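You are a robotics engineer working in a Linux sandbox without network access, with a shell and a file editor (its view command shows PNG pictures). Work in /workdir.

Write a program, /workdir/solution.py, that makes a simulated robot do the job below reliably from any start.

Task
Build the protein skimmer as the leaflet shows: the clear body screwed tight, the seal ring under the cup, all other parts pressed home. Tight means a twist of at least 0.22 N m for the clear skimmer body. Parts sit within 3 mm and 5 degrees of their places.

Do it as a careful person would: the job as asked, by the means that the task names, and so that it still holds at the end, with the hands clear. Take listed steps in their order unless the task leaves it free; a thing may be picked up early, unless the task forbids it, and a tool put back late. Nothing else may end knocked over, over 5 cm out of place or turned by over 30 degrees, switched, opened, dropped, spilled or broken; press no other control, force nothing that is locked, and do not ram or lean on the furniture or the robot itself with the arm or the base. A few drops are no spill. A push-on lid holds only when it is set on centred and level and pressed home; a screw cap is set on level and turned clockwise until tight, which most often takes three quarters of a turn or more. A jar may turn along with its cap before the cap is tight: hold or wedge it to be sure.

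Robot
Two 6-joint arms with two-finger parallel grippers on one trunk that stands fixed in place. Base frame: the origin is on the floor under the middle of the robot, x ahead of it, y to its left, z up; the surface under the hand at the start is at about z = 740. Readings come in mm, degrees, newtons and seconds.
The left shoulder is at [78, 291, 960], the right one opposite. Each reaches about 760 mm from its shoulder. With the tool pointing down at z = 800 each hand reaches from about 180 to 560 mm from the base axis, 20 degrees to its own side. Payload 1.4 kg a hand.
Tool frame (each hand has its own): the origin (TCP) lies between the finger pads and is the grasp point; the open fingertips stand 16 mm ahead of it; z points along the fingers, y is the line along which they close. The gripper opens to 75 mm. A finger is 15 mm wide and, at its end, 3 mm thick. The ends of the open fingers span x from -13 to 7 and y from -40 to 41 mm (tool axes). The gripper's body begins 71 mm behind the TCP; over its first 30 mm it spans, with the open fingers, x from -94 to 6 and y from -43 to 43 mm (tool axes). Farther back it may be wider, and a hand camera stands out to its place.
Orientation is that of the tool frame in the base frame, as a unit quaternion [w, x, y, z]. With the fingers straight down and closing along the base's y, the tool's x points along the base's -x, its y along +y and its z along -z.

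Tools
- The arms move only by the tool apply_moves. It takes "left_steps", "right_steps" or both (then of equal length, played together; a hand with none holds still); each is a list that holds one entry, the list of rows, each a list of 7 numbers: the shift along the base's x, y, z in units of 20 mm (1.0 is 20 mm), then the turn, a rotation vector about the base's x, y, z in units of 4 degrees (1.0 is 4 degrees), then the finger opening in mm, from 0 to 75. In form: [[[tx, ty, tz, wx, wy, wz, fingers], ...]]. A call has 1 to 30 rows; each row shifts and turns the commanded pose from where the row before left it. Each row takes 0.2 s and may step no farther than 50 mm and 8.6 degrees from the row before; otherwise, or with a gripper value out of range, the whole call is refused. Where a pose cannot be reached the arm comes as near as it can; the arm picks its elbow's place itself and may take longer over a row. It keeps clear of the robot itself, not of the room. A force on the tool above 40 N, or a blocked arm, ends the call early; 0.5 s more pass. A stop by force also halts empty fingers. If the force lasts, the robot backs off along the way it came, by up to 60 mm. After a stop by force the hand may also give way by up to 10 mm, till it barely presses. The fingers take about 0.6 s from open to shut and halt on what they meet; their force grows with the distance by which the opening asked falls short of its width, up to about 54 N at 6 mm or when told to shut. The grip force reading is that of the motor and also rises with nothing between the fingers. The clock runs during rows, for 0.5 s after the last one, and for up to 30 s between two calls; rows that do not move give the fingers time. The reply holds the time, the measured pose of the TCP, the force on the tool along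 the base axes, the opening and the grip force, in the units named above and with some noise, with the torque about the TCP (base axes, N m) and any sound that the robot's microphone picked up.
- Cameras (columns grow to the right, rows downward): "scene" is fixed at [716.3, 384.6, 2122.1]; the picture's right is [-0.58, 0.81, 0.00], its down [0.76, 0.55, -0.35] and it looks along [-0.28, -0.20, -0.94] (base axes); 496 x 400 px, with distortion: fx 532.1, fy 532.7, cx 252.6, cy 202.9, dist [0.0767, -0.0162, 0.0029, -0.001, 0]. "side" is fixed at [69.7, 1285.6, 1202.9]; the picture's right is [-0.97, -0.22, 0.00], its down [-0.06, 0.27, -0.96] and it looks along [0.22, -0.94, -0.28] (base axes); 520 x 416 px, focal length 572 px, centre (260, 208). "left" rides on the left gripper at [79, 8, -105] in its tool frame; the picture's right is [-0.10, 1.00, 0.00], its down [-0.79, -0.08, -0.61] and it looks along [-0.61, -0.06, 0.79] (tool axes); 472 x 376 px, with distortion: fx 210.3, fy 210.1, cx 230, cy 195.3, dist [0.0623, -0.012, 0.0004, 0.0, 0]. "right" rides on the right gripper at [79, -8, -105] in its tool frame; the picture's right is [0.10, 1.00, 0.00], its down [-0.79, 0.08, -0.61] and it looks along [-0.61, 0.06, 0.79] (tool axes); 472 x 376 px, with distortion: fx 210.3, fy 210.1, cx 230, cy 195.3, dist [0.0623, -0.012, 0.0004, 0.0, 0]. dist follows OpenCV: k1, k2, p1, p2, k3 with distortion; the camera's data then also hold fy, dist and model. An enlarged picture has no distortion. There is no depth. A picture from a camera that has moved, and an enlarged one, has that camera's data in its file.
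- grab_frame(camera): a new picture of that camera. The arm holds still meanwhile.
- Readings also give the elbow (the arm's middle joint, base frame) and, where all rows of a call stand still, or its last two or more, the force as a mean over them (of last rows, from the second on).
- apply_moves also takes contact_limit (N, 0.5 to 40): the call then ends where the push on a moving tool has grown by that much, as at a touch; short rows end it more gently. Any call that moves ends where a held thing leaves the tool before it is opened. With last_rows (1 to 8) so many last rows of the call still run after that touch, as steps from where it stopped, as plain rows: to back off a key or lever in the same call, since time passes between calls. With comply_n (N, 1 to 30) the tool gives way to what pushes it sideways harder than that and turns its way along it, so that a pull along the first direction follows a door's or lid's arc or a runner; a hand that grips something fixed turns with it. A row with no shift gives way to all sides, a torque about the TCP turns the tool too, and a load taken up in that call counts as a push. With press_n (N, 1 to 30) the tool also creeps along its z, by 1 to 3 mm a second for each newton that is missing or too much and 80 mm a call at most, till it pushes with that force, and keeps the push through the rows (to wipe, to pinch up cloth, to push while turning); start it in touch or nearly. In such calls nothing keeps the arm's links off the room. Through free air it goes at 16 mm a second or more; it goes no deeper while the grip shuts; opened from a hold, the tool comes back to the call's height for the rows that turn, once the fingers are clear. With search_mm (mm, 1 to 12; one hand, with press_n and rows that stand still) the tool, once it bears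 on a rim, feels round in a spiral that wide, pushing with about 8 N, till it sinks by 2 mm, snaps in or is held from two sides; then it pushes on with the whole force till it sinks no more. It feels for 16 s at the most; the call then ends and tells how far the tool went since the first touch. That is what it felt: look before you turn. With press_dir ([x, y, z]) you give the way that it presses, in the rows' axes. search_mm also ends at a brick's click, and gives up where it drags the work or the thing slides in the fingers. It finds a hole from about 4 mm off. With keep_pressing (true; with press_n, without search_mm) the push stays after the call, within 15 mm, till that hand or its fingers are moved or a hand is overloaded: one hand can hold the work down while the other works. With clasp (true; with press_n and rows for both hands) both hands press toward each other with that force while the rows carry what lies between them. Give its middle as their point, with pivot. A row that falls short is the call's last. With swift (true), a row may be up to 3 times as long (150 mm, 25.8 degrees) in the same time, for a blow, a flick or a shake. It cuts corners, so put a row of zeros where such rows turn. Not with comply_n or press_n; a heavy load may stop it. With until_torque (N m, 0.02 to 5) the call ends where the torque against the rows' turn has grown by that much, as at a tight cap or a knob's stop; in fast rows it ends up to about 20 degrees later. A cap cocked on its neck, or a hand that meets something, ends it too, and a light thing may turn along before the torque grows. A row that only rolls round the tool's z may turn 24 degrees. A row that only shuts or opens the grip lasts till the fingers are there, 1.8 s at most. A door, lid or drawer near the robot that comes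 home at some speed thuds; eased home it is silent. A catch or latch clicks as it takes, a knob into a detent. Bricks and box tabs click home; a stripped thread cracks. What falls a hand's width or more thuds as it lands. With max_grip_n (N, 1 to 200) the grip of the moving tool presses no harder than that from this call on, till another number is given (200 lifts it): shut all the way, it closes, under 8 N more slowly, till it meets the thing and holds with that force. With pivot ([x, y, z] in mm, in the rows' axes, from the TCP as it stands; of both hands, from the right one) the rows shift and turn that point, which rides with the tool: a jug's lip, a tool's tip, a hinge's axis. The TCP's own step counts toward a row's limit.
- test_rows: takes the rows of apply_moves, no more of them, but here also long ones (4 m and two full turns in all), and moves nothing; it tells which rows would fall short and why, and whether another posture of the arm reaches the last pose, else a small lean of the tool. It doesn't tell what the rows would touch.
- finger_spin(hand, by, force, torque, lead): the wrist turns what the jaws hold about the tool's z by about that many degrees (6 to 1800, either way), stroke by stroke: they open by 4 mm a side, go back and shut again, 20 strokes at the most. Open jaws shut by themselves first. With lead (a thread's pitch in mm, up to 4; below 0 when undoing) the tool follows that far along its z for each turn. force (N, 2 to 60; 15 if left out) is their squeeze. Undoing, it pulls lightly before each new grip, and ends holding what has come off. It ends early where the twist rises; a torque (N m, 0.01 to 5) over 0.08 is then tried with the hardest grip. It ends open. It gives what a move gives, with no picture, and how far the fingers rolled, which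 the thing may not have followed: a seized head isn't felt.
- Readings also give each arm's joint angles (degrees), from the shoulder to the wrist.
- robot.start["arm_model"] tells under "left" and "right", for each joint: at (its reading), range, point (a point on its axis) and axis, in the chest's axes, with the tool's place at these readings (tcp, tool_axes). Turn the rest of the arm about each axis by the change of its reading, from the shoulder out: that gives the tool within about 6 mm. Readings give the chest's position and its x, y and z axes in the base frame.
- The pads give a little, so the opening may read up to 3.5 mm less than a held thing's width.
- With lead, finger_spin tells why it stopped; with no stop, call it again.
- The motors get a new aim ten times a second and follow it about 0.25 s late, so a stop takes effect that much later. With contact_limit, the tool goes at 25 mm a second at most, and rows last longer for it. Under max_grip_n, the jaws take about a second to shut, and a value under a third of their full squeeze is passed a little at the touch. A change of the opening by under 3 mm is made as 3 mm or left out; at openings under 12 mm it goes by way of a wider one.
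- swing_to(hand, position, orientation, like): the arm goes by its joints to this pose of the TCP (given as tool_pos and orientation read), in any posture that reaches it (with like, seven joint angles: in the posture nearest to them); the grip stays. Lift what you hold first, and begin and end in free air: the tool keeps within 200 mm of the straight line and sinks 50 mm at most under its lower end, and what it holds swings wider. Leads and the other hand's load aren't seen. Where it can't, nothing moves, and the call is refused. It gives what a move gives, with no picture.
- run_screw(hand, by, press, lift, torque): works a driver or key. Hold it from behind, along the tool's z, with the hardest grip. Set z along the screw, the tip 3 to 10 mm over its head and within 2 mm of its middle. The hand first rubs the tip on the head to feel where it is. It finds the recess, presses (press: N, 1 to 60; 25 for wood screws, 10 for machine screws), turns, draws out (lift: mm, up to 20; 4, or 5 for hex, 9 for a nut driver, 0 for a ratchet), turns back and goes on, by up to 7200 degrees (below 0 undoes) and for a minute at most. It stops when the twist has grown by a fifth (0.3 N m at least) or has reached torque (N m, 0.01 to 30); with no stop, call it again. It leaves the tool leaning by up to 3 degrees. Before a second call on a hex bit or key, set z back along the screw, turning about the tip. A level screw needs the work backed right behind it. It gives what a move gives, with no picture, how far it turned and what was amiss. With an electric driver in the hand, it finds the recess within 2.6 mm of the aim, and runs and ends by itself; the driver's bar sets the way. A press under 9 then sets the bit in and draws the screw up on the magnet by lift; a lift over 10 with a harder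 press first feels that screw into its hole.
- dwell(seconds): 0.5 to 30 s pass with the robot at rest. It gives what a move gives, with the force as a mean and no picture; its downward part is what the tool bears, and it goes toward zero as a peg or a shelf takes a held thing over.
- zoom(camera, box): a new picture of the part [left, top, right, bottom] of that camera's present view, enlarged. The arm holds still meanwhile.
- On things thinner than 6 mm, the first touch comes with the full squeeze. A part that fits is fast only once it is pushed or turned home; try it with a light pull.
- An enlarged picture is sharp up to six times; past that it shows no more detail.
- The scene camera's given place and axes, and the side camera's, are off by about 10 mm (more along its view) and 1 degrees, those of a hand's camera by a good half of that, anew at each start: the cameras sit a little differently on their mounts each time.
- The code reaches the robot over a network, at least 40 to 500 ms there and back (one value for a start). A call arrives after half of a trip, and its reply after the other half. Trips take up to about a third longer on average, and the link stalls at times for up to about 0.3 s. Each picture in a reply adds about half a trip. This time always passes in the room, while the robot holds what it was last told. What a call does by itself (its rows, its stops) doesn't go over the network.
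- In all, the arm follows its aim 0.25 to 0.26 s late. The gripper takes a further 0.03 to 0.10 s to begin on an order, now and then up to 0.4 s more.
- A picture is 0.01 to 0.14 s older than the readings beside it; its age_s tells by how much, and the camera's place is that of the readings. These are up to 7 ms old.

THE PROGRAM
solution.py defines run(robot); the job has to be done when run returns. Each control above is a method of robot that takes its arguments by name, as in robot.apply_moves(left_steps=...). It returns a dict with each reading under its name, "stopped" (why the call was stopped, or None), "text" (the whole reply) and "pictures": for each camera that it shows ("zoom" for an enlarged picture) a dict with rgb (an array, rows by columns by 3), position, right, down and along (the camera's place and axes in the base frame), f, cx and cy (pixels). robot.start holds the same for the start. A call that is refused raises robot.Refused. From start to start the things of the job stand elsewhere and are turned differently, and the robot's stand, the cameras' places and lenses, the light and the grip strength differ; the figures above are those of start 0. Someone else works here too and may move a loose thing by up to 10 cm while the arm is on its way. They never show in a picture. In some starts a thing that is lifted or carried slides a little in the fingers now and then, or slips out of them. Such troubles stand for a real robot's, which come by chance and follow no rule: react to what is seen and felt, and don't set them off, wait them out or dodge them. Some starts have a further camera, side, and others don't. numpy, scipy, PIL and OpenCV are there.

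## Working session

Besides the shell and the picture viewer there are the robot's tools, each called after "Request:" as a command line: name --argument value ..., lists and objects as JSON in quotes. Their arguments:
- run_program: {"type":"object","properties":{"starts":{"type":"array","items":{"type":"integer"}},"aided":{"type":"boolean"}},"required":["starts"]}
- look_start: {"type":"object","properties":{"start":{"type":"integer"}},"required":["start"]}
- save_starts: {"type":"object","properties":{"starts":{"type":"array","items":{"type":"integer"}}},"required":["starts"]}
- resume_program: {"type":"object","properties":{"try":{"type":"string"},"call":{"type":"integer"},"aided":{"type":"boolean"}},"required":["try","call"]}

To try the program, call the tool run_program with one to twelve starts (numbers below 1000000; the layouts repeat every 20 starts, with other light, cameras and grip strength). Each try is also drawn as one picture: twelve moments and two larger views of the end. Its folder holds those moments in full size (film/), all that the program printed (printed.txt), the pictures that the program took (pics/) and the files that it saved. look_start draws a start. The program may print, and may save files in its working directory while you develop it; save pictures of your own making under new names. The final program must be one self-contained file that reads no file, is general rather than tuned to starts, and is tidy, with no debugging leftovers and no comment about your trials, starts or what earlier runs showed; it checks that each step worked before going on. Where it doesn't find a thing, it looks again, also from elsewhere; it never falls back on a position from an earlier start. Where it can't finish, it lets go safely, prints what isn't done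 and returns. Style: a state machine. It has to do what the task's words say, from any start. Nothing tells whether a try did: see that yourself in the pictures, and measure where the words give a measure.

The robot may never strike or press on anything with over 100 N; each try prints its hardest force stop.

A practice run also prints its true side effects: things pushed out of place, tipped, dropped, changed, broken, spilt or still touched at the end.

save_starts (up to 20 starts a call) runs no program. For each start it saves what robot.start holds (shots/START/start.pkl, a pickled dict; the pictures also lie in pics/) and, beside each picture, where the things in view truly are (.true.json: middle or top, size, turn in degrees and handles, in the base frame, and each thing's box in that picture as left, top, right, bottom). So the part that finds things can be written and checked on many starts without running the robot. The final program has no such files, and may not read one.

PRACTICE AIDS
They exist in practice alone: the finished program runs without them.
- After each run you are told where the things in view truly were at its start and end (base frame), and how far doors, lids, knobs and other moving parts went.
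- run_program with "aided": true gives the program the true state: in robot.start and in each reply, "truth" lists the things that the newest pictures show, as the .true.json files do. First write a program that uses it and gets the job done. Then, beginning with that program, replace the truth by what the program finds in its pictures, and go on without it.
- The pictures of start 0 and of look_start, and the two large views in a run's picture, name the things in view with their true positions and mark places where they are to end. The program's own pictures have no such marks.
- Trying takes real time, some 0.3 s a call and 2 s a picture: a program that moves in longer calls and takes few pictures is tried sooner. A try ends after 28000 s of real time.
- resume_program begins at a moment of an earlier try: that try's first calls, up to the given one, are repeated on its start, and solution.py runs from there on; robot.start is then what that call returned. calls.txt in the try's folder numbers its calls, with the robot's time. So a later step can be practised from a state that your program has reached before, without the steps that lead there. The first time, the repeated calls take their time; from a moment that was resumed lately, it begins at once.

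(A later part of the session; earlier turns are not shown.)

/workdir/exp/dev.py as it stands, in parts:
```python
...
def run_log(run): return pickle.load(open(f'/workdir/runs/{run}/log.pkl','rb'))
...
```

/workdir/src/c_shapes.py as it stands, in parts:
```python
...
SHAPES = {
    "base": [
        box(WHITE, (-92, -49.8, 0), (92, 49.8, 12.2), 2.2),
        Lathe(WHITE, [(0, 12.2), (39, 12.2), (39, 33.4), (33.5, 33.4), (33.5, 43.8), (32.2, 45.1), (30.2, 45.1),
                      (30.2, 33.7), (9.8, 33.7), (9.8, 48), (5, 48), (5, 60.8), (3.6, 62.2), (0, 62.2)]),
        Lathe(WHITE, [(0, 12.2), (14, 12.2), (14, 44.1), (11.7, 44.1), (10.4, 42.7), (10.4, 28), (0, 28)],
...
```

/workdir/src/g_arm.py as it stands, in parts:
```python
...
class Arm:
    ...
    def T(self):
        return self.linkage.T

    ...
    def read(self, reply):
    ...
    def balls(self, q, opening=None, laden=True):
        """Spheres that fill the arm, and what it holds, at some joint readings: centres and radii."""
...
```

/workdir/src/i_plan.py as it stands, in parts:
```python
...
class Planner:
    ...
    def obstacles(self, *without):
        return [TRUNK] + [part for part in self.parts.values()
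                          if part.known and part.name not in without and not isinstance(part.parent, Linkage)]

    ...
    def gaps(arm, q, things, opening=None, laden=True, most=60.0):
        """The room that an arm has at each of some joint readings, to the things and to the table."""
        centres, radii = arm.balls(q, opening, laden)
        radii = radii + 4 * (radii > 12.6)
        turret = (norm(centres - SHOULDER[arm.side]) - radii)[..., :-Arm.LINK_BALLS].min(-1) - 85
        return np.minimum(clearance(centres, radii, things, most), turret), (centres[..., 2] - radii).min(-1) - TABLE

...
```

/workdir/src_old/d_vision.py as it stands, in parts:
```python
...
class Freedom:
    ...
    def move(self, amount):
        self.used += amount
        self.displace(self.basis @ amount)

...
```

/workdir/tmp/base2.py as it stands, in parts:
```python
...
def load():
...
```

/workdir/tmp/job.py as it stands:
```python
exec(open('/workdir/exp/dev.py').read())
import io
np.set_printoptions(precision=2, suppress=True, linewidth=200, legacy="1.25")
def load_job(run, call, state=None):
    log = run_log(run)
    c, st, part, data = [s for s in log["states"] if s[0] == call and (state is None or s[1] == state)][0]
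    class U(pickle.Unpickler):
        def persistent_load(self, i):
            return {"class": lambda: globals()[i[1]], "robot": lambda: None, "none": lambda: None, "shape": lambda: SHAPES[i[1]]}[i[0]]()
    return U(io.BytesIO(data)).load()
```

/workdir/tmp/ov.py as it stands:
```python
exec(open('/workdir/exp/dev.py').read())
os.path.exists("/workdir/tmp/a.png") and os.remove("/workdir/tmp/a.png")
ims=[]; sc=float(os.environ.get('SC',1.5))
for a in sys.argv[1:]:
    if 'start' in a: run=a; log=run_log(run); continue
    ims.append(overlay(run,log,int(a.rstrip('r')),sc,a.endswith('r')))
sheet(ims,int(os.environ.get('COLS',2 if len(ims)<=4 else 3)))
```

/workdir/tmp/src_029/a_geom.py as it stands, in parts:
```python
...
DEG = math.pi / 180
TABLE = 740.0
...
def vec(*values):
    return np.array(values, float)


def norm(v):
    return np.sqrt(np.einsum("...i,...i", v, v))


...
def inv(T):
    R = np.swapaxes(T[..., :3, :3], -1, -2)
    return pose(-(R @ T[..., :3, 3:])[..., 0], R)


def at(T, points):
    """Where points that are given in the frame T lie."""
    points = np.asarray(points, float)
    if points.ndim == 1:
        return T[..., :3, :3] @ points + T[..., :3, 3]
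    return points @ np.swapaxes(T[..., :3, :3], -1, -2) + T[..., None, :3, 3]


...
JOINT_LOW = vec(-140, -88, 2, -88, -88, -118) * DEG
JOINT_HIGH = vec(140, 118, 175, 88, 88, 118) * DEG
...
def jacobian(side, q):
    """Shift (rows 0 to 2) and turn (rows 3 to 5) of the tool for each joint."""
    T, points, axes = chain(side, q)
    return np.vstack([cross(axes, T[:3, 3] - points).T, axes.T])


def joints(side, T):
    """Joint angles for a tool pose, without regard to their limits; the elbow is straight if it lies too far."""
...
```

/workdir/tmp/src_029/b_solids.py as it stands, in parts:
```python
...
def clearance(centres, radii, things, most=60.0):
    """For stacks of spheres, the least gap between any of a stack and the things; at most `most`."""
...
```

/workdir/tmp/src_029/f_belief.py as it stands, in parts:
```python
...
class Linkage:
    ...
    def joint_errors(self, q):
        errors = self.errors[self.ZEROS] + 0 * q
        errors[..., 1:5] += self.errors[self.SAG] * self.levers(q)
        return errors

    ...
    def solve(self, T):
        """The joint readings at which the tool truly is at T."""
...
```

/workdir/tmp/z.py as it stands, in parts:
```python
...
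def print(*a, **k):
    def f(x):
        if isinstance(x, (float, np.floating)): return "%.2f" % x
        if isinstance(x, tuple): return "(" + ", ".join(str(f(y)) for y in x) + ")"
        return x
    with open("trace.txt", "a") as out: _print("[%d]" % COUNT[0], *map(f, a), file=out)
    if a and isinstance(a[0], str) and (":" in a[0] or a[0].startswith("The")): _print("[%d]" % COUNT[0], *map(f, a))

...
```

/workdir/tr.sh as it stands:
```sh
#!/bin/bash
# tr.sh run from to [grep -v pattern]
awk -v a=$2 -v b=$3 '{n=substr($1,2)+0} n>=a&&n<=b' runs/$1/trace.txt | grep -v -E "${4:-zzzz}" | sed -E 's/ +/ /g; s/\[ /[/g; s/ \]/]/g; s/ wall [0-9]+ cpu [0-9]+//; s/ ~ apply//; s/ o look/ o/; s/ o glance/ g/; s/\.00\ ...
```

```bash
cd /workdir && cat src/f_belief.py
```

```text
# ------------------------------------------------------------------ what is believed about poses


class Belief:
    """A Kalman filter over small corrections to everything that is not known exactly."""

    def __init__(self):
        self.P = np.zeros((0, 0))
        self.members = []

    def enlist(self, member, count):
        self.P = np.pad(self.P, (0, count))
        self.members.append(member)
        return slice(len(self.P) - count, len(self.P))

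    def learn(self, H, S, mean, covariance):
        """Takes in that H times the corrections, expected to vary by S, has this mean and covariance."""
        K = np.linalg.solve(S, H @ self.P).T
        self.P -= K @ (S - covariance) @ K.T
        self.P = (self.P + self.P.T) / 2
        for member in self.members:
            member.correct(K[member.slots] @ mean)

    def measure(self, H, values, noise):
        self.learn(H, H @ self.P @ H.T + np.diag(np.square(noise)), values, 0.0)

    def restate(self, slots, rows):
        """Replaces some corrections by linear combinations of all."""
        A = np.eye(len(self.P))
        A[slots] = rows
        self.P = A @ self.P @ A.T


class Frame:
    """A pose that is known only roughly. It rides on its parent, if it has one."""

    def __init__(self, belief, T, parent=None):
        self.belief = belief
        self.slots = belief.enlist(self, 6)
        self.put(T, parent)

    @property
    def T(self):
        return self.parent.T @ self.local if self.parent else self.local

    def put(self, T, parent=None):
        """Sets the pose anew, as exact in the parent's frame."""
        self.parent, self.local = parent, inv(parent.T) @ T if parent else T
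        self.belief.P[self.slots] = self.belief.P[:, self.slots] = 0

    def correct(self, step):
        self.local = self.local @ pose(step[:3], rot(step[3:]))

    def own_slope(self, pivot):
        T = self.T
        return moved_pivot(T[:3, 3], pivot) @ np.kron(np.eye(2), T[:3, :3])

    def slope(self, pivot):
        """The twist of this frame about a pivot for each of the filter's corrections."""
        J = self.parent.slope(pivot) if self.parent else np.zeros((6, len(self.belief.P)))
        J[:, self.slots] += self.own_slope(pivot)
        return J

    def loosen(self, shift, turn, axes=np.eye(3), pivot=None):
        """Allows for an unseen move."""
        B = np.linalg.solve(self.own_slope(self.T[:3, 3] if pivot is None else pivot), spreads(shift, turn, axes))
        self.belief.P[self.slots, self.slots] += B @ B.T

    def hand_over(self, parent):
        """From now on it rides on another parent, or on none."""
        T = self.T
        J = self.slope(T[:3, 3]) - (parent.slope(T[:3, 3]) if parent else 0)
        self.belief.restate(self.slots, np.linalg.solve(self.own_slope(T[:3, 3]), J))
        self.parent, self.local = parent, inv(parent.T) @ T if parent else T

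    def doubt(self, other, pivot):
        """The slope and the covariance of this frame's twist against another frame."""
        H = self.slope(pivot) - (other.slope(pivot) if other else 0)
        return H, H @ self.belief.P @ H.T

    def pin(self, T, pivot, shift, turn, axes=np.eye(3), other=None):
        """Takes in that this frame is at T, within these spreads along and about some axes."""
        A = np.kron(np.eye(2), axes.T)
        self.belief.measure(A @ self.doubt(other, pivot)[0], A @ twist_between(self.T, T, pivot),
                            np.diag(spreads(shift, turn)))


class Part(Frame, Thing):
    """A thing of the job, or one that stands in the way."""

    def __init__(self, belief, name):
        Frame.__init__(self, belief, np.eye(4))
        self.name, self.shape = name, SHAPES.get(name)
        self.found = False

    @property
    def known(self):
        return self.found and (not isinstance(self.parent, Part) or self.parent.known)

    def forget(self):
        self.put(self.T)
        self.found = False

    @property
    def middle(self):
        return at(self.T, middle(self.name))

    @property
    def slant(self):
        return angle_between(self.axis, EZ) / DEG

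    def rest_pose(self):
        """The pose in which it would come to rest on the table from where it is."""
        slant = min(RESTS[self.name], key=lambda s: abs(s - self.slant))
        model = resting(self.name, slant, azimuth(self.axis), self.middle[:2])
        T = turned(self.T, turn_onto(self.axis, model[:3, 2]), self.middle)
        return shifted(T, at(model, middle(self.name)) - self.middle)

    def stand(self, T, shift, turn):
        """It has been found resting on the table at about T."""
        self.put(T)
        self.put(self.rest_pose())
        self.found = True
        self.jostle(shift, turn)

    def jostle(self, shift, turn):
        """Allows for an unseen move along the table."""
        spins = self.name not in ROUND or abs(self.axis[2]) < 0.99
        self.loosen((shift, shift, 0.1), (0.1 * DEG, 0.1 * DEG, turn if spins else 0.1 * DEG), pivot=self.middle)


class Linkage:
    """Where an arm truly is at given joint readings. Its errors: the joints' zeros, the place and tilt of
    its root, the sag of four joints under the hand's weight, and a rest that wanders as the arm moves."""
    ZEROS, SHIFT, TILT, SAG, WANDER = slice(0, 6), slice(6, 9), slice(9, 12), slice(12, 16), slice(16, 22)
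    WANDER_SPREAD = np.r_[[2.0] * 3, [0.4 * DEG] * 3]
    HAND_MIDDLE = vec(-40, 0, -100)

    def __init__(self, belief, side, q):
        self.belief, self.side = belief, side
        self.slots = belief.enlist(self, 22)
        self.errors = np.zeros(22)
        self.errors[self.SAG] = vec(2, 2, 9, 12) * DEG
        usual = joints(side, tool_pose(SHOULDER[side] + vec(340, 0, -80), 0.0, 0.0))
        self.usual_levers = 0.0
        self.usual_levers = self.levers(usual)
        B = np.diag(np.r_[vec(1.5, 2.5, 2.5, 5, 4, 4) * DEG, [7] * 3, [DEG] * 3, vec(4, 4, 5, 6) * DEG,
                          self.WANDER_SPREAD])
        B[self.SHIFT, self.ZEROS] = -jacobian(side, usual)[:3] @ B[self.ZEROS, self.ZEROS]
        belief.P[self.slots, self.slots] = B @ B.T
        self.q, self.T = q, self.chain(q)[0]

    def levers(self, q):
        T, points, axes = chain(self.side, q)
        arms = at(T, self.HAND_MIDDLE)[..., None, :] - points[..., 1:5, :]
        return cross(axes[..., 1:5, :], arms)[..., 2] / -1000 - self.usual_levers

    def joint_errors(self, q):
        errors = self.errors[self.ZEROS] + 0 * q
        errors[..., 1:5] += self.errors[self.SAG] * self.levers(q)
        return errors

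    def root(self):
        return twisted(np.eye(4), self.errors[6:12], SHOULDER[self.side])

    def chain(self, q):
        """The tool's true pose, a point on each joint's axis, and these axes."""
        T, points, axes = chain(self.side, q + self.joint_errors(q))
        root, wander = self.root(), self.errors[self.WANDER]
        T = root @ T
        return pose(T[..., :3, 3] + wander[:3], rot(wander[3:]) @ T[..., :3, :3]), at(root, points), axes @ root[:3, :3].T

    def solve(self, T):
        """The joint readings at which the tool truly is at T."""
        wander = self.errors[self.WANDER]
        true = joints(self.side, inv(self.root()) @ pose(T[..., :3, 3] - wander[:3], rot(-wander[3:]) @ T[..., :3, :3]))
        q = true - self.errors[self.ZEROS]
        for _ in range(2):
            q = true - self.joint_errors(q)
        return q

    def advance(self, q):
        """Takes in new joint readings."""
        before, self.q, self.T = self.T, q, self.chain(q)[0]
        distance, angle = gap(before, self.T)
        kept = math.exp(-distance / 400 - angle / (70 * DEG))
        wander = np.arange(len(self.belief.P))[self.slots][self.WANDER]
        self.belief.P[wander] *= kept
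        self.belief.P[:, wander] *= kept
        self.belief.P[wander, wander] += (1 - kept ** 2) * self.WANDER_SPREAD ** 2
        self.errors[self.WANDER] *= kept
        self.T = self.chain(q)[0]

    def correct(self, step):
        self.errors += step
        self.T = self.chain(self.q)[0]

    def slope(self, pivot):
        T, points, axes = self.chain(self.q)
        by_joint = np.vstack([cross(axes, pivot - points).T, axes.T])
        J = np.zeros((6, len(self.belief.P)))
        J[:, self.slots] = np.hstack([by_joint, moved_pivot(SHOULDER[self.side], pivot),
                                      by_joint[:, 1:5] * self.levers(self.q), moved_pivot(T[:3, 3], pivot)])
        return J
```

```bash
cd /workdir && ./tr.sh 036_start26 395 441 "o scene (leaflet|holder|ring|tube|muffler|lid|cup)"; grep -n "knob" runs/036_start26/trace.txt | head -12 | cut -c1-150
```

```text
[395] o left base 0.88/1/204/0.7; pipe 0.81/1/127/0.9
[396] o right base 0.78/0/279/0.6; pipe 0.94/0/49/0.3
[396] truth [409, 57, 826] 0 171 [768, 883] base [345, 33, 773] 20 0
[396] == choose pipe left [0.02 0.11 0.12]
[396] == reach knob left [167.89 -100.48 179.68]
[397] r 22 [153 -523.3 1022.5] F [0.9 -3.1 2.3] M [0.01 -0.04 -0.02] w 74.80 0 
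[398] l 8 [320.6 190.3 845] F [1.3 -1.4 0.8] M [0.07 0.06 -0.02] w 44.50 0.10 
[399] g left base 0.60/2/160/3.1; body 0.96/0/22/0.4; pipe 0.93/0/16/0.3; knob 0.71/0/34/0.5; muffler!missing 0.28/1/48/1.4
[400] o scene muffler 0.91/0/127/1.1
[401] o left knob 0.75/4/207/2.0
[402] l 1 [318.9 189.4 804.3] F [-1.1 -0.2 1.2] M [0.08 0.06 0.03] w 44.50 0 
[403] o left knob 0.81/1/255/1.1
[404] l 8 [305.9 181.2 788.6] F [0.4 0.5 -1.5] M [0.05 0.02 -0.01] w 44.50 0 
[405] l 8 [305.7 181.8 786.7] F [0.2 -0.4 1] M [0.04 0.04 -0.03] w 44.50 0.10 
[406] o left knob 0.65/0/212/0.5
[407] l 8 [295.3 173.7 769] F [0.1 0.8 1.7] M [0.05 -0.01 -0.03] w 44.50 0 
[407] == close_in knob left [167.72 -100.52 179.81]
[408] l 8 [294.9 173.2 767.6] F [1.3 0.3 3] M [0.27 -0.25 -0.04] w 44.50 0.10 
[409] l 8 [294.6 173 767.2] F [3.6 1.3 5.8] M [0.52 -0.61 -0.12] w 44.50 0.10 
[410] l 8 [294.1 172.6 766.9] F [5 1.2 5.4] M [0.62 -0.68 -0.19] w 44.50 0.10 
[411] o left knob 0.68/0/211/0.6
[412] l 8 [292.2 172.7 767.8] F [-1.8 1.9 4.6] M [0.26 -0.26 -0.01] w 44.50 0 
[413] l 8 [295.3 172.2 766.8] F [1.4 0 5.9] M [0.52 -0.56 -0.17] w 44.50 0.10 
[414] l 8 [293.4 172.8 767.6] F [4.1 2.1 7.5] M [0.74 -0.8 -0.19] w 44.50 0 
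[415] o left knob 0.66/0/214/0.2
[416] l 8 [292.1 172.8 767.8] F [6 1.2 7.1] M [0.76 -0.85 -0.26] w 44.50 0.10 
[417] l 8 [291.4 173 767.3] F [3.7 0.7 7.3] M [0.75 -0.8 -0.22] w 44.50 0 
[418] l 8 [293.2 172.5 767.3] F [2.8 3.1 7.9] M [0.69 -0.71 -0.23] w 44.50 0.10 
[419] o left knob 0.71/1/212/0.3
[419] truth [285, 170, 754] 0 5 [740, 767] base [345, 33, 773] 20 0
[419] == grasp knob left [167.8 -100.54 179.73]
[420] l 2 [291.5 172.9 767.8] F [2.6 1.6 7.4] M [0.56 -0.83 0.05] w 26.90 53.40 
[421] l 8 [283.4 172.1 801.4] F [3.3 -0.3 -1.7] M [0.01 -0.07 -0.05] w 26.90 54.40 
[422] o left fingers 0.90/0/96/0.5; knob 0.81/0/49/0.5
[422] truth [276, 169, 787] 2 5 [773, 801] base [345, 33, 773] 20 0
[422] == set_down knob left [173.97 -66.9 177.47]
[423] l 21 [354.6 382.4 787.5] F [-1.7 0 3.2] M [-0.04 0.08 0.02] w 26.90 54.10 
[424] o left fingers 0.91/0/96/0.2; knob 0.78/0/42/0.5
[425] g left knob 0.80/0/41/0.4; 
[426] l 8 [350.7 385.4 758.6] F [0.2 0.4 2.4] M [-0.01 -0.01 -0.03] w 26.90 53.90 
[427] l 8 [354.2 389.1 767.4] F [0.1 1.3 1.9] M [0.02 0.03 -0.01] w 26.90 54.20 
[428] l 8 [355.6 388.5 766.6] F [-0.5 0.9 1.9] M [0.02 0.01 -0.04] w 26.90 54.20 
[429] l 6 [356.4 388.1 758.4] F [-1 -0.5 3.9] M [-0.09 0.03 0.04] w 26.90 54.20 
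[430] l 2 [357.4 387.9 757] F [-1.4 1.2 1.3] M [0 0.03 -0.01] w 44.90 0 
[431] l 8 [360.2 353.7 786.1] F [0.7 0.3 -2.7] M [0.02 -0.04 -0.03] w 44.90 0.10 
[432] o scene knob 0.90/0/29/4.7
[433] o left knob 0.80/0/198/1.3
[433] truth [361, 395, 754] 90 0 [734, 774] base [345, 33, 773] 20 0
[433] == choose knob left [328.57 -113.94 90.1]
[433] == reach knob left [328.57 -113.94 90.1]
[434] l 19 [364.4 424.9 842.2] F [-1.6 -2.8 0.7] M [0.1 0.06 0] w 44.90 0.10 
[435] g left knob 0.93/0/33/1.5; 
[436] o left knob 0.71/3/172/1.9
[437] l 1 [365.7 425.3 805.8] F [0.3 -0.5 2.3] M [-0.01 0.06 -0.04] w 44.90 0.10 
[438] o left knob 0.69/1/176/1.0
[439] l 8 [365 411.3 787.6] F [-0.4 0.5 1.2] M [0.05 0.05 -0.05] w 44.90 0 
[440] o left knob 0.74/2/171/1.5
[441] l 8 [363.9 396.8 769.3] F [-0.2 0.1 0.5] M [0.02 0.03 -0.01] w 44.90 0.10 
[441] == close_in knob left [327.78 -113.93 89.87]
15:[22]    o look scene knob 0.75/1/70/2.3
23:[28]    o glance left *base 0.81/1/435/23.4; base 0.80/0/238/2.2; body 0.85/0/132/0.6; holder 0.92/0/15/0.1; pipe 0.92/0/40/1.0; tube-; plate 0.98/
25:[30]    o glance left base 0.80/0/274/1.3; body-; holder 0.92/0/39/0.8; pipe-; tube-; plate-; cup 0.71/0/25/1.2; ring 0.55/0/44/0.3; lid 0.98/0/41/
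27:[32]    o glance left base 0.59/0/24/0.9; body 0.80/1/93/1.4; holder-; pipe 0.97/0/35/0.5; tube-; plate 1.00/0/49/0.9; cup-; ring-; lid-; muffler-;
29:[34]    o glance left base 0.74/0/278/2.8; body 0.83/0/49/0.1; holder 0.79/0/73/0.5; pipe-; tube 0.86/0/34/0.4; plate 1.00/0/50/0.7; cup 0.60/0/32/
34:[39]    o glance right *base 0.82/1/431/5.6; base 0.75/0/235/2.3; holder 0.89/0/61/0.8; tube 0.78/0/36/0.6; body 0.68/0/26/0.2; lid 1.00/0/33/0.3; 
36:[41]    o glance right base 0.68/1/268/4.1; holder 0.88/0/83/1.4; tube 0.95/0/37/0.4; body 0.65/0/52/0.4; cup-; lid-; pipe 0.83/0/35/0.5; muffler 0
38:[43]    o glance right base-; holder 0.76/0/64/1.7; tube 0.92/0/33/0.4; body-; lid 1.00/0/14/0.4; cup 0.74/0/52/0.4; pipe-; muffler-; ring 0.54/0/5
40:[45]    o glance right base 0.68/1/255/3.5; holder 0.93/0/78/0.3; tube 0.68/0/37/0.2; body 0.72/0/27/0.4; lid-; cup 0.57/0/57/0.7; pipe 0.78/0/37/0
48:[48]    o glance left body-; base 0.71/0/26/1.3; holder 0.90/0/30/1.4; pipe-; plate 0.93/0/69/1.0; tube-; ring 0.71/0/45/0.3; cup-; knob-; lid-; mu
69:[64]    o glance right base 0.72/0/265/1.9; holder 0.87/1/87/1.4; body 0.79/0/52/0.4; tube 0.98/0/38/0.4; lid-; plate 0.93/0/49/0.5; muffler-; cup-
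130:[101]    o glance left body 0.85/0/63/0.3; base-; pipe-; holder-; tube-; plate-; knob-; ring-; cup-; lid-; muffler-
```

```bash
cd /workdir && grep -H -E "slipped" runs/0{2[5-9],3[0-6]}_start*/trace.txt | sed 's/runs.//; s/.trace.txt//' | while read l; do r=${l%%:*}; n=$(echo $l | sed -E 's/.*:\[([0-9]+)\].*/\1/'); k=$(awk -v b=$n '{m=substr($1,2)+0} m<=b' runs/$r/trace.txt | grep -c "== grasp"); t=$(grep "^\[$n\] .* ~" runs/$r/trace.txt | grep -o " t[0-9]*"); echo "$l  grasp#$k $t"; done; cat > tmp/e.py <<'E'
exec(open('/workdir/tmp/job.py').read())
for run,call in (('036_start26',419),('036_start23',139)):
    job=load_job(run,call,'grasp'); arm=job.arm
    c,r=arm.balls(arm.q,laden=False); low=c[:,2]-r-TABLE; k=np.argsort(low)[:4]
    print(run,'low',low[k],at(inv(arm.T),c[k]),r[k],'tool axes',arm.T[:3,:3].T)
    q=arm.linkage.solve(job.part.T@job.move.hold); print(' planned',job.planner.gaps(arm,q,job.planner.obstacles(job.part.name),laden=False), job.planner.gaps(arm,arm.q,job.planner.obstacles(job.part.name),laden=False))
    for t in job.planner.obstacles(job.part.name): print('  ',getattr(t,'name','trunk'),clearance(c,r,[t],60).round(1),end='')
    print()
E
OMP_NUM_THREADS=1 python3 tmp/e.py
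```

```text
029_start19:[63] set_down: the base has slipped out of the fingers  grasp#1  t98
 t
 t
 t
 t
 t
030_start7:[344] grasp: the cup has slipped out of the fingers  grasp#7  t484
 t
 t
 t
 t
 t
030_start9:[184] line_up: the body has slipped out of the fingers  grasp#5  t340
 t
 t
 t
 t
 t
031_start9:[278] set_down: the body has slipped out of the fingers  grasp#2  t495
 t
 t
 t
 t
 t
033_start13:[61] grasp: the base has slipped out of the fingers  grasp#1  t85
 t
 t
 t
 t
 t
033_start19:[134] set_down: the body has slipped out of the fingers  grasp#3  t214
 t
 t
 t
 t
 t
036_start23:[143] set_down: the body has slipped out of the fingers  grasp#3  t225
 t
 t
 t
 t
 t
036_start27:[350] set_down: the body has slipped out of the fingers  grasp#4  t409
 t
 t
 t
 t
 t
036_start28:[219] set_down: the body has slipped out of the fingers  grasp#3  t325
036_start30:[76] set_down: the base has slipped out of the fingers  grasp#1  t108
 t
 t
 t
 t
 t
036_start26 low [4.91 5.   6.73 6.82] [[ -4.6  23.4  17.1]
 [ -4.6 -23.4  17.1]
 [ -6.4  23.6  13. ]
 [ -6.4 -23.6  13. ]] [1.4 1.4 1.6 1.6] tool axes [[-0.63 -0.45  0.64]
 [-0.58  0.82 -0.  ]
 [-0.52 -0.37 -0.77]]
 planned (60.0, 3.3515366938908073) (60.0, 4.914217587272901)
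   trunk 60.0   base 60.0   holder 60.0   leaflet 60.0   plate 60.0   body 60.0   ring 60.0   cup 60.0   lid 60.0   pipe 60.0   tube 60.0   muffler 60.0
036_start23 low [10.17 12.55 14.2  15.13] [[-79.5  40.  -62. ]
 [ -4.6  28.9  17.1]
 [ -6.4  29.1  13. ]
 [-10.   29.5   8. ]] [12.5  1.4  1.6  2. ] tool axes [[ 0.23 -0.75  0.62]
 [-0.84 -0.48 -0.27]
 [ 0.5  -0.46 -0.74]]
 planned (60.0, 3.268947025035459) (60.0, 10.172374661364529)
   trunk 60.0   base 60.0   holder 60.0   leaflet 60.0   plate 60.0   ring 60.0   cup 60.0   lid 60.0   pipe 60.0   knob 60.0   tube 60.0   muffler 60.0
```

```bash
cd /workdir && cat > tmp/e.py <<'E'
exec(open('/workdir/tmp/job.py').read())
print(JOINT_LOW/DEG,JOINT_HIGH/DEG)
for run,call in (('036_start26',419),('036_start23',139)):
    job=load_job(run,call,'grasp'); arm=job.arm
    log=run_log(run)
    print(run,'q',arm.q/DEG,'cmd-q',(joints(arm.side,arm.command)-arm.q)/DEG,'err',arm.linkage.joint_errors(arm.q)/DEG)
    rep=[c for c in log['calls'] if c[0]<=call and c[1]=='apply_moves'][-1][3]
    F=np.array(rep[arm.side+'_ft_force']); M=np.array(rep[arm.side+'_ft_torque'])
    J=jacobian(arm.side,arm.q); print(' joint torques',(J.T@np.r_[F,M*1000])/1000, rep[arm.side+'_joint angles'])
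    print(' from lag', -(joints(arm.side,arm.command)-arm.q)*arm.STIFFNESS/1000)
# all big torques with open fingers
import re
for d in sorted(glob.glob('runs/03[036]_start*')):
    log=run_log(d[5:]); st=log['states']; out=[]
    for c in log['calls']:
        if c[1]!='apply_moves': continue
        side='left' if 'left_steps' in c[2] else 'right'; r=c[3]
        s=[x for x in st if x[0]<c[0]][-1]
        if s[1] in('reach','close_in') and norm(np.array(r[side+'_ft_torque']))>0.4: out.append((c[0],s[2],round(norm(np.array(r[side+'_ft_torque'])),2),np.round(r[side+'_joint angles']).astype(int).tolist()))
    if out: print(d[5:],len(out),max(out,key=lambda o:o[2]),{o[1] for o in out})
E
OMP_NUM_THREADS=1 python3 tmp/e.py
```

```text
[-140.  -88.    2.  -88.  -88. -118.] [140. 118. 175.  88.  88. 118.]
036_start26 q [ -7.74  55.25  97.79  62.38 -26.13 -33.26] cmd-q [-0.21  1.35  1.66 -1.22 -0.82  0.05] err [-0.    0.1   0.46 -4.07  0.25 -1.92]
 joint torques [ 0.85 -2.87 -1.51  0.24  0.51  0.08] [7.8, 55.2, 0.0, 97.8, 62.3, 63.9, 33.2]
 from lag [ 0.3  -1.88 -2.31  0.34  0.14 -0.01]
036_start23 q [ 23.45  67.95  64.75  26.82 -38.86 -97.73] cmd-q [-0.44  1.62  0.77 -0.51  0.79  0.09] err [-0.05  0.78  0.46 -0.13  0.91  0.03]
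 joint torques [ 0.65 -2.82 -1.33 -0.03 -0.12 -0.1 ] [-23.4, 68.0, 0.0, 64.6, 26.9, 51.1, 97.7]
 from lag [ 0.62 -2.26 -1.07  0.14 -0.14 -0.02]
030_start10 2 (615, 'muffler', 0.65, [-13, 63, 0, 79, 69, 118, -37]) {'muffler'}
033_start11 1 (631, 'muffler', 0.55, [-22, 57, 0, 89, 36, 50, 86]) {'muffler'}
033_start15 3 (605, 'muffler', 0.64, [-41, 62, 0, 81, 67, 63, 36]) {'muffler'}
033_start17 8 (575, 'muffler', 0.87, [-37, 61, 0, 84, 66, 62, 46]) {'muffler'}
033_start18 8 (598, 'muffler', 1.18, [-37, 57, 0, 92, 57, 58, 46]) {'muffler'}
033_start19 1 (573, 'muffler', 0.47, [-1, 67, 0, 72, 75, 65, 33]) {'muffler'}
033_start3 5 (162, 'body', 0.57, [-23, 68, 0, 65, 27, 51, 98]) {'body'}
036_start20 9 (530, 'muffler', 0.88, [-40, 64, 0, 76, 69, 62, 42]) {'muffler'}
036_start22 1 (526, 'muffler', 0.66, [25, 42, 0, 126, 32, 57, 52]) {'muffler'}
036_start23 4 (134, 'body', 0.75, [-24, 68, 0, 64, 27, 51, 97]) {'body'}
036_start25 2 (724, 'muffler', 1.12, [-3, 34, 0, 147, -13, 47, 111]) {'muffler'}
036_start26 7 (416, 'knob', 1.17, [8, 55, 0, 98, 63, 64, 33]) {'knob'}
036_start30 4 (718, 'muffler', 0.79, [-14, 63, 0, 79, 69, 118, -37]) {'muffler'}
```

```bash
cd /workdir && cat > tmp/e.py <<'E'
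exec(open('/workdir/tmp/job.py').read())
rows=[]
for d in sorted(glob.glob('runs/03[036]_start*')):
    run=d[5:]; log=run_log(run)
    for call,st,part,data in log['states']:
        if st!='grasp': continue
        class U(pickle.Unpickler):
            def persistent_load(self, i):
                return {"class": lambda: globals()[i[1]], "robot": lambda: None, "none": lambda: None, "shape": lambda: SHAPES[i[1]]}[i[0]]()
        job=U(io.BytesIO(data)).load(); arm=job.arm
        rep=[c for c in log['calls'] if c[0]<=call and c[1]=='apply_moves'][-1][3]
        M=np.array(rep[arm.side+'_ft_torque']); n=arm.T[2,:3]; h=arm.T[2,3]-TABLE
        root=h+n@vec(-104,0,-65)-abs(n[1])*45
        if root<22: rows.append((root,run,call,part,n,h,arm.width,norm(M),rep[arm.side+'_ft_force'][2]))
for r in sorted(rows,key=lambda r:r[0]): print('%5.1f'%r[0],*r[1:4],r[4],'h %.1f w %.0f M %.2f Fz %.1f'%r[5:])
E
OMP_NUM_THREADS=1 python3 tmp/e.py
```

```text
  3.9 036_start24 530 muffler [ 0.64 -0.   -0.77] h 21.1 w 43 M 0.05 Fz 0.9
  4.6 033_start5 535 muffler [ 0.64  0.   -0.76] h 22.1 w 43 M 0.20 Fz 3.2
  4.6 033_start11 632 muffler [ 0.64  0.01 -0.77] h 22.0 w 42 M 0.55 Fz 2.7
  4.7 036_start22 527 muffler [ 0.64 -0.   -0.77] h 21.8 w 43 M 0.66 Fz 3.1
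  5.2 036_start29 586 muffler [ 0.64  0.   -0.77] h 22.1 w 42 M 0.04 Fz 1.6
  5.3 036_start25 725 muffler [ 0.64  0.   -0.77] h 22.3 w 42 M 1.12 Fz 10.3
  5.3 033_start19 574 muffler [ 0.65 -0.   -0.76] h 23.3 w 43 M 0.47 Fz 5.3
  5.3 036_start26 443 knob [ 0.64  0.01 -0.77] h 21.8 w 45 M 0.05 Fz 1.3
  5.7 030_start10 617 muffler [ 0.64 -0.   -0.77] h 22.3 w 43 M 0.56 Fz 3.3
  5.7 030_start4 567 muffler [ 0.64  0.   -0.77] h 22.1 w 43 M 0.24 Fz 4.2
  5.7 033_start3 581 muffler [ 0.64  0.   -0.77] h 22.1 w 43 M 0.28 Fz 3.4
  5.7 036_start20 539 muffler [ 0.65  0.01 -0.76] h 23.7 w 43 M 0.86 Fz 6.9
  5.8 036_start30 720 muffler [ 0.64 -0.01 -0.77] h 22.3 w 43 M 0.65 Fz 4.3
  5.8 033_start15 607 muffler [ 0.64  0.   -0.77] h 22.5 w 43 M 0.55 Fz 3.8
  5.9 036_start31 529 muffler [ 0.64  0.   -0.77] h 22.8 w 42 M 0.26 Fz 3.6
  6.2 033_start17 576 muffler [ 0.64  0.   -0.77] h 22.6 w 43 M 0.87 Fz 6.6
  6.3 036_start26 419 knob [ 0.64 -0.   -0.77] h 22.5 w 44 M 1.02 Fz 7.9
  6.4 033_start18 600 muffler [ 0.64  0.   -0.77] h 23.4 w 43 M 0.64 Fz 5.8
  6.8 033_start16 565 muffler [ 0.64  0.   -0.77] h 23.2 w 42 M 0.11 Fz 2.0
  7.7 033_start3 164 body [ 0.63 -0.25 -0.74] h 36.5 w 55 M 0.38 Fz 5.1
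  8.3 036_start23 139 body [ 0.62 -0.27 -0.74] h 37.1 w 55 M 0.67 Fz 6.0
 11.9 030_start10 134 body [ 0.64  0.   -0.77] h 29.0 w 55 M 0.06 Fz 0.2
 12.2 036_start27 238 body [ 0.64  0.   -0.77] h 29.0 w 55 M 0.08 Fz 1.0
 12.5 030_start7 152 body [ 0.64  0.   -0.77] h 29.1 w 55 M 0.04 Fz 2.1
 12.7 036_start30 181 body [ 0.64 -0.   -0.77] h 28.9 w 55 M 0.07 Fz 1.7
 12.7 033_start14 101 body [ 0.64 -0.   -0.77] h 29.7 w 55 M 0.04 Fz 2.6
 14.0 033_start18 123 body [ 0.64 -0.   -0.77] h 30.4 w 55 M 0.07 Fz 2.8
 14.8 033_start17 141 body [ 0.64  0.   -0.77] h 31.3 w 55 M 0.04 Fz 1.0
```

```bash
cd /workdir && X="o scene (leaflet|holder|ring|tube|muffler|knob|cup|pipe|base)"; ./tr.sh 036_start20 319 330 "$X"; echo; ./tr.sh 036_start25 505 514 "$X"; echo; ./tr.sh 036_start30 430 439 "$X"; ./tr.sh 036_start30 455 463 "$X"; echo;  ./tr.sh 036_start30 109 118 "$X"; SC=1 COLS=4 python3 tmp/ov.py 036_start20 329 036_start25 513 036_start30 438 117
```

```text
[319] o right lid 0.98/1/290/0.8
[320] r 8 [535.3 -16.9 799.4] F [-6 -4.7 0.8] M [0.02 -0.02 0.03] w 30.40 0 
[321] r 8 [531.3 -20.3 793.7] F [-4.1 -1.5 1.3] M [-0.05 0.02 0.03] w 30.40 0.20 
[322] o right lid 0.97/1/305/0.9
[323] r 8 [538.7 -15.6 773.4] F [-9 -5.4 1.4] M [0.03 0.04 0.05] w 30.40 0.20 
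[323] == close_in lid right [225.23 -210.4 0.06]
[324] r 8 [541.8 -14.4 770.5] F [2.1 2 1.3] M [-0.01 0.08 -0.02] w 30.40 0 
[325] r 8 [537.8 -15.5 769.1] F [-5 -2.7 1] M [0.01 0.01 0.04] w 30.40 0 
[326] o right lid 0.95/13/297/3.8
[327] r 8 [535.2 -16.8 769.5] F [-4.6 -2.7 0.7] M [-0.01 0.01 0.05] w 30.40 0.20 
[328] r 8 [535.6 -16.4 769] F [-6.1 -3.3 0.5] M [-0.01 0.03 0.02] w 30.40 0.10 
[329] o right lid!missing 0.20/3/293/0.7
[329] close_in: the lid is not where it was
[329] truth [534, -20, 753] 0 115 [740, 766] base [318, 15, 773] 107 0
[329] == recover lid right [225.18 -210.35 0.07]
[330] r 2 [535.6 -16.4 769.1] F [-5.3 -2.6 0.4] M [0 0.05 0.01] w 30.40 0.10 

[505] l 8 [350.5 -7.9 772] F [-1.1 0.6 1.6] M [0.02 0.02 0.05] w 30.50 0.20 
[505] == close_in lid left [143.77 -210.12 0.15]
[506] l 8 [355.3 -13.9 771.9] F [-1.4 1.9 0] M [0.04 0.04 0.01] w 30.50 0 
[507] l 8 [352.1 -10.4 769.9] F [-4.3 3.5 2.3] M [0.01 -0.01 0.02] w 30.50 0 
[508] l 8 [355.2 -14 770.6] F [-0.9 2.4 0.9] M [0.06 0.02 -0.03] w 30.50 0 
[509] o left lid 0.65/36/292/6.1
[510] l 8 [349.2 -6.8 770.1] F [-2.8 2.8 1.6] M [0.02 0.03 0.01] w 30.50 0 
[511] l 8 [349 -6.8 770.1] F [-3 2.7 1] M [0 0.03 0.02] w 30.50 0 
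[512] l 8 [349.4 -7 770] F [-2.9 1.9 2.7] M [-0.01 0.02 -0.01] w 30.50 0.10 
[513] o left lid!missing 0.07/1/290/0.8
[513] close_in: the lid is not where it was
[513] truth [346, 8, 753] 0 -122 [740, 766] base [287, 123, 773] 14 0
[513] == recover lid left [143.74 -210.1 0.11]
[514] l 2 [349.5 -7 770] F [-2.5 1.4 2.3] M [0.02 0.03 0.02] w 30.50 0.10 

[430] r 8 [228.1 -381 770.8] F [0.1 -0.7 0.6] M [-0.03 0.06 0.02] w 30.50 0 
[430] == close_in lid right [371.59 -211.62 0.23]
[431] r 8 [227.5 -381.1 767.7] F [1.2 -0.6 2] M [0.01 -0.01 0.01] w 30.50 0 
[432] r 8 [227.5 -381.4 767.6] F [0.7 -1 3] M [-0.02 -0.04 0.04] w 30.50 0 
[433] r 8 [226.4 -380.5 767.2] F [0.6 -2.3 3.5] M [-0.04 -0.01 0.01] w 30.50 0.10 
[434] o right lid 0.79/18/182/3.9
[435] r 8 [224.9 -378.3 767.2] F [1.8 -2.5 5.3] M [0 -0.05 0.03] w 30.40 0 
[436] r 8 [224 -376.8 767.1] F [0.6 -2.1 4.8] M [-0.02 -0.1 -0.01] w 30.40 0.10 
[437] r 8 [225 -379.4 767.1] F [1.2 -1.5 4.4] M [-0.03 -0.06 0.03] w 30.40 0.10 
[438] o right lid!missing 0.14/0/189/0.4
[438] close_in: the lid is not where it was
[438] truth [217, -367, 753] 0 -73 [740, 766] base [357, -29, 773] 75 0
[438] == recover lid right [371.54 -211.63 0.24]
[439] r 2 [224.9 -379.3 767.1] F [0.3 -0.7 4.7] M [-0.02 -0.07 0] w 30.40 0 
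[455] r 8 [218.7 -378.8 786] F [-0.1 -0.9 1.6] M [0.01 0.03 -0.01] w 30.50 0 
[456] r 8 [219.7 -378.2 790.5] F [-0.1 -0.4 1.2] M [0.01 0 0.05] w 30.50 0.10 
[457] o right lid 0.97/0/171/0.5
[458] r 8 [214.2 -372.7 770.9] F [0.5 -1.3 1.8] M [-0.04 0.03 0.03] w 30.50 0 
[458] == close_in lid right [366.55 -211.64 0.23]
[459] r 8 [212.3 -370.2 766.8] F [1.3 -0.9 1.1] M [0 -0.01 0.05] w 30.50 0.10 
[460] r 8 [214.7 -373 767.2] F [0.1 -2.2 3.1] M [0.02 -0.03 0] w 30.50 0.10 
[461] r 8 [214.1 -371.8 766.7] F [0.7 -2.1 4.2] M [-0.02 -0.02 0.04] w 30.50 0.10 
[462] o right lid!missing 0.17/1/194/0.8
[462] close_in: the lid is not where it was
[462] truth [214, -359, 753] 0 -74 [740, 766] base [357, -29, 773] 75 0
[462] == recover lid right [366.55 -211.64 0.23]
[463] r 2 [214 -371.7 766.7] F [0.4 -2.9 4.3] M [0 -0.05 0.06] w 30.50 0.10 

[109] r 7 [217.6 -38 766.1] F [-0.1 0.4 0.7] M [-0.06 0 -0.05] w 35 0.10 
[109] == close_in plate right [141.13 -48.05 0.03]
[110] r 8 [216.4 -39.4 762.9] F [-0.7 -0.4 0.4] M [0.01 0.03 -0.04] w 35 0.10 
[111] r 8 [216.1 -39.3 762.7] F [0.5 3.5 1.6] M [0.06 0.04 0.01] w 35 0.20 
[112] r 8 [216.8 -39.7 762.7] F [0.7 3.9 2.5] M [0.02 0.02 -0.06] w 35 0.30 
[113] o right plate 0.94/17/235/3.8
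[114] r 8 [215.7 -42.4 762.5] F [-0.4 1.4 2.3] M [0.08 0.04 0] w 35 0.20 
[115] r 8 [216.3 -42.3 762.7] F [0.5 2 3.3] M [0.05 0 0.01] w 35 0.60 
[116] r 8 [216.2 -43 762.5] F [-1.6 0 3.2] M [0.05 -0.03 0.03] w 35.10 0.40 
[117] o right plate!missing 0.27/3/245/0.8
[117] close_in: the plate is not where it was
[117] truth [215, -58, 750] 0 5 [740, 760] base [357, -29, 773] 76 0
[117] == recover plate right [141.13 -48.05 0.03]
[118] r 2 [216.4 -43.2 762.6] F [0 2.4 3.4] M [0.08 0.06 -0.02] w 35 0 
```

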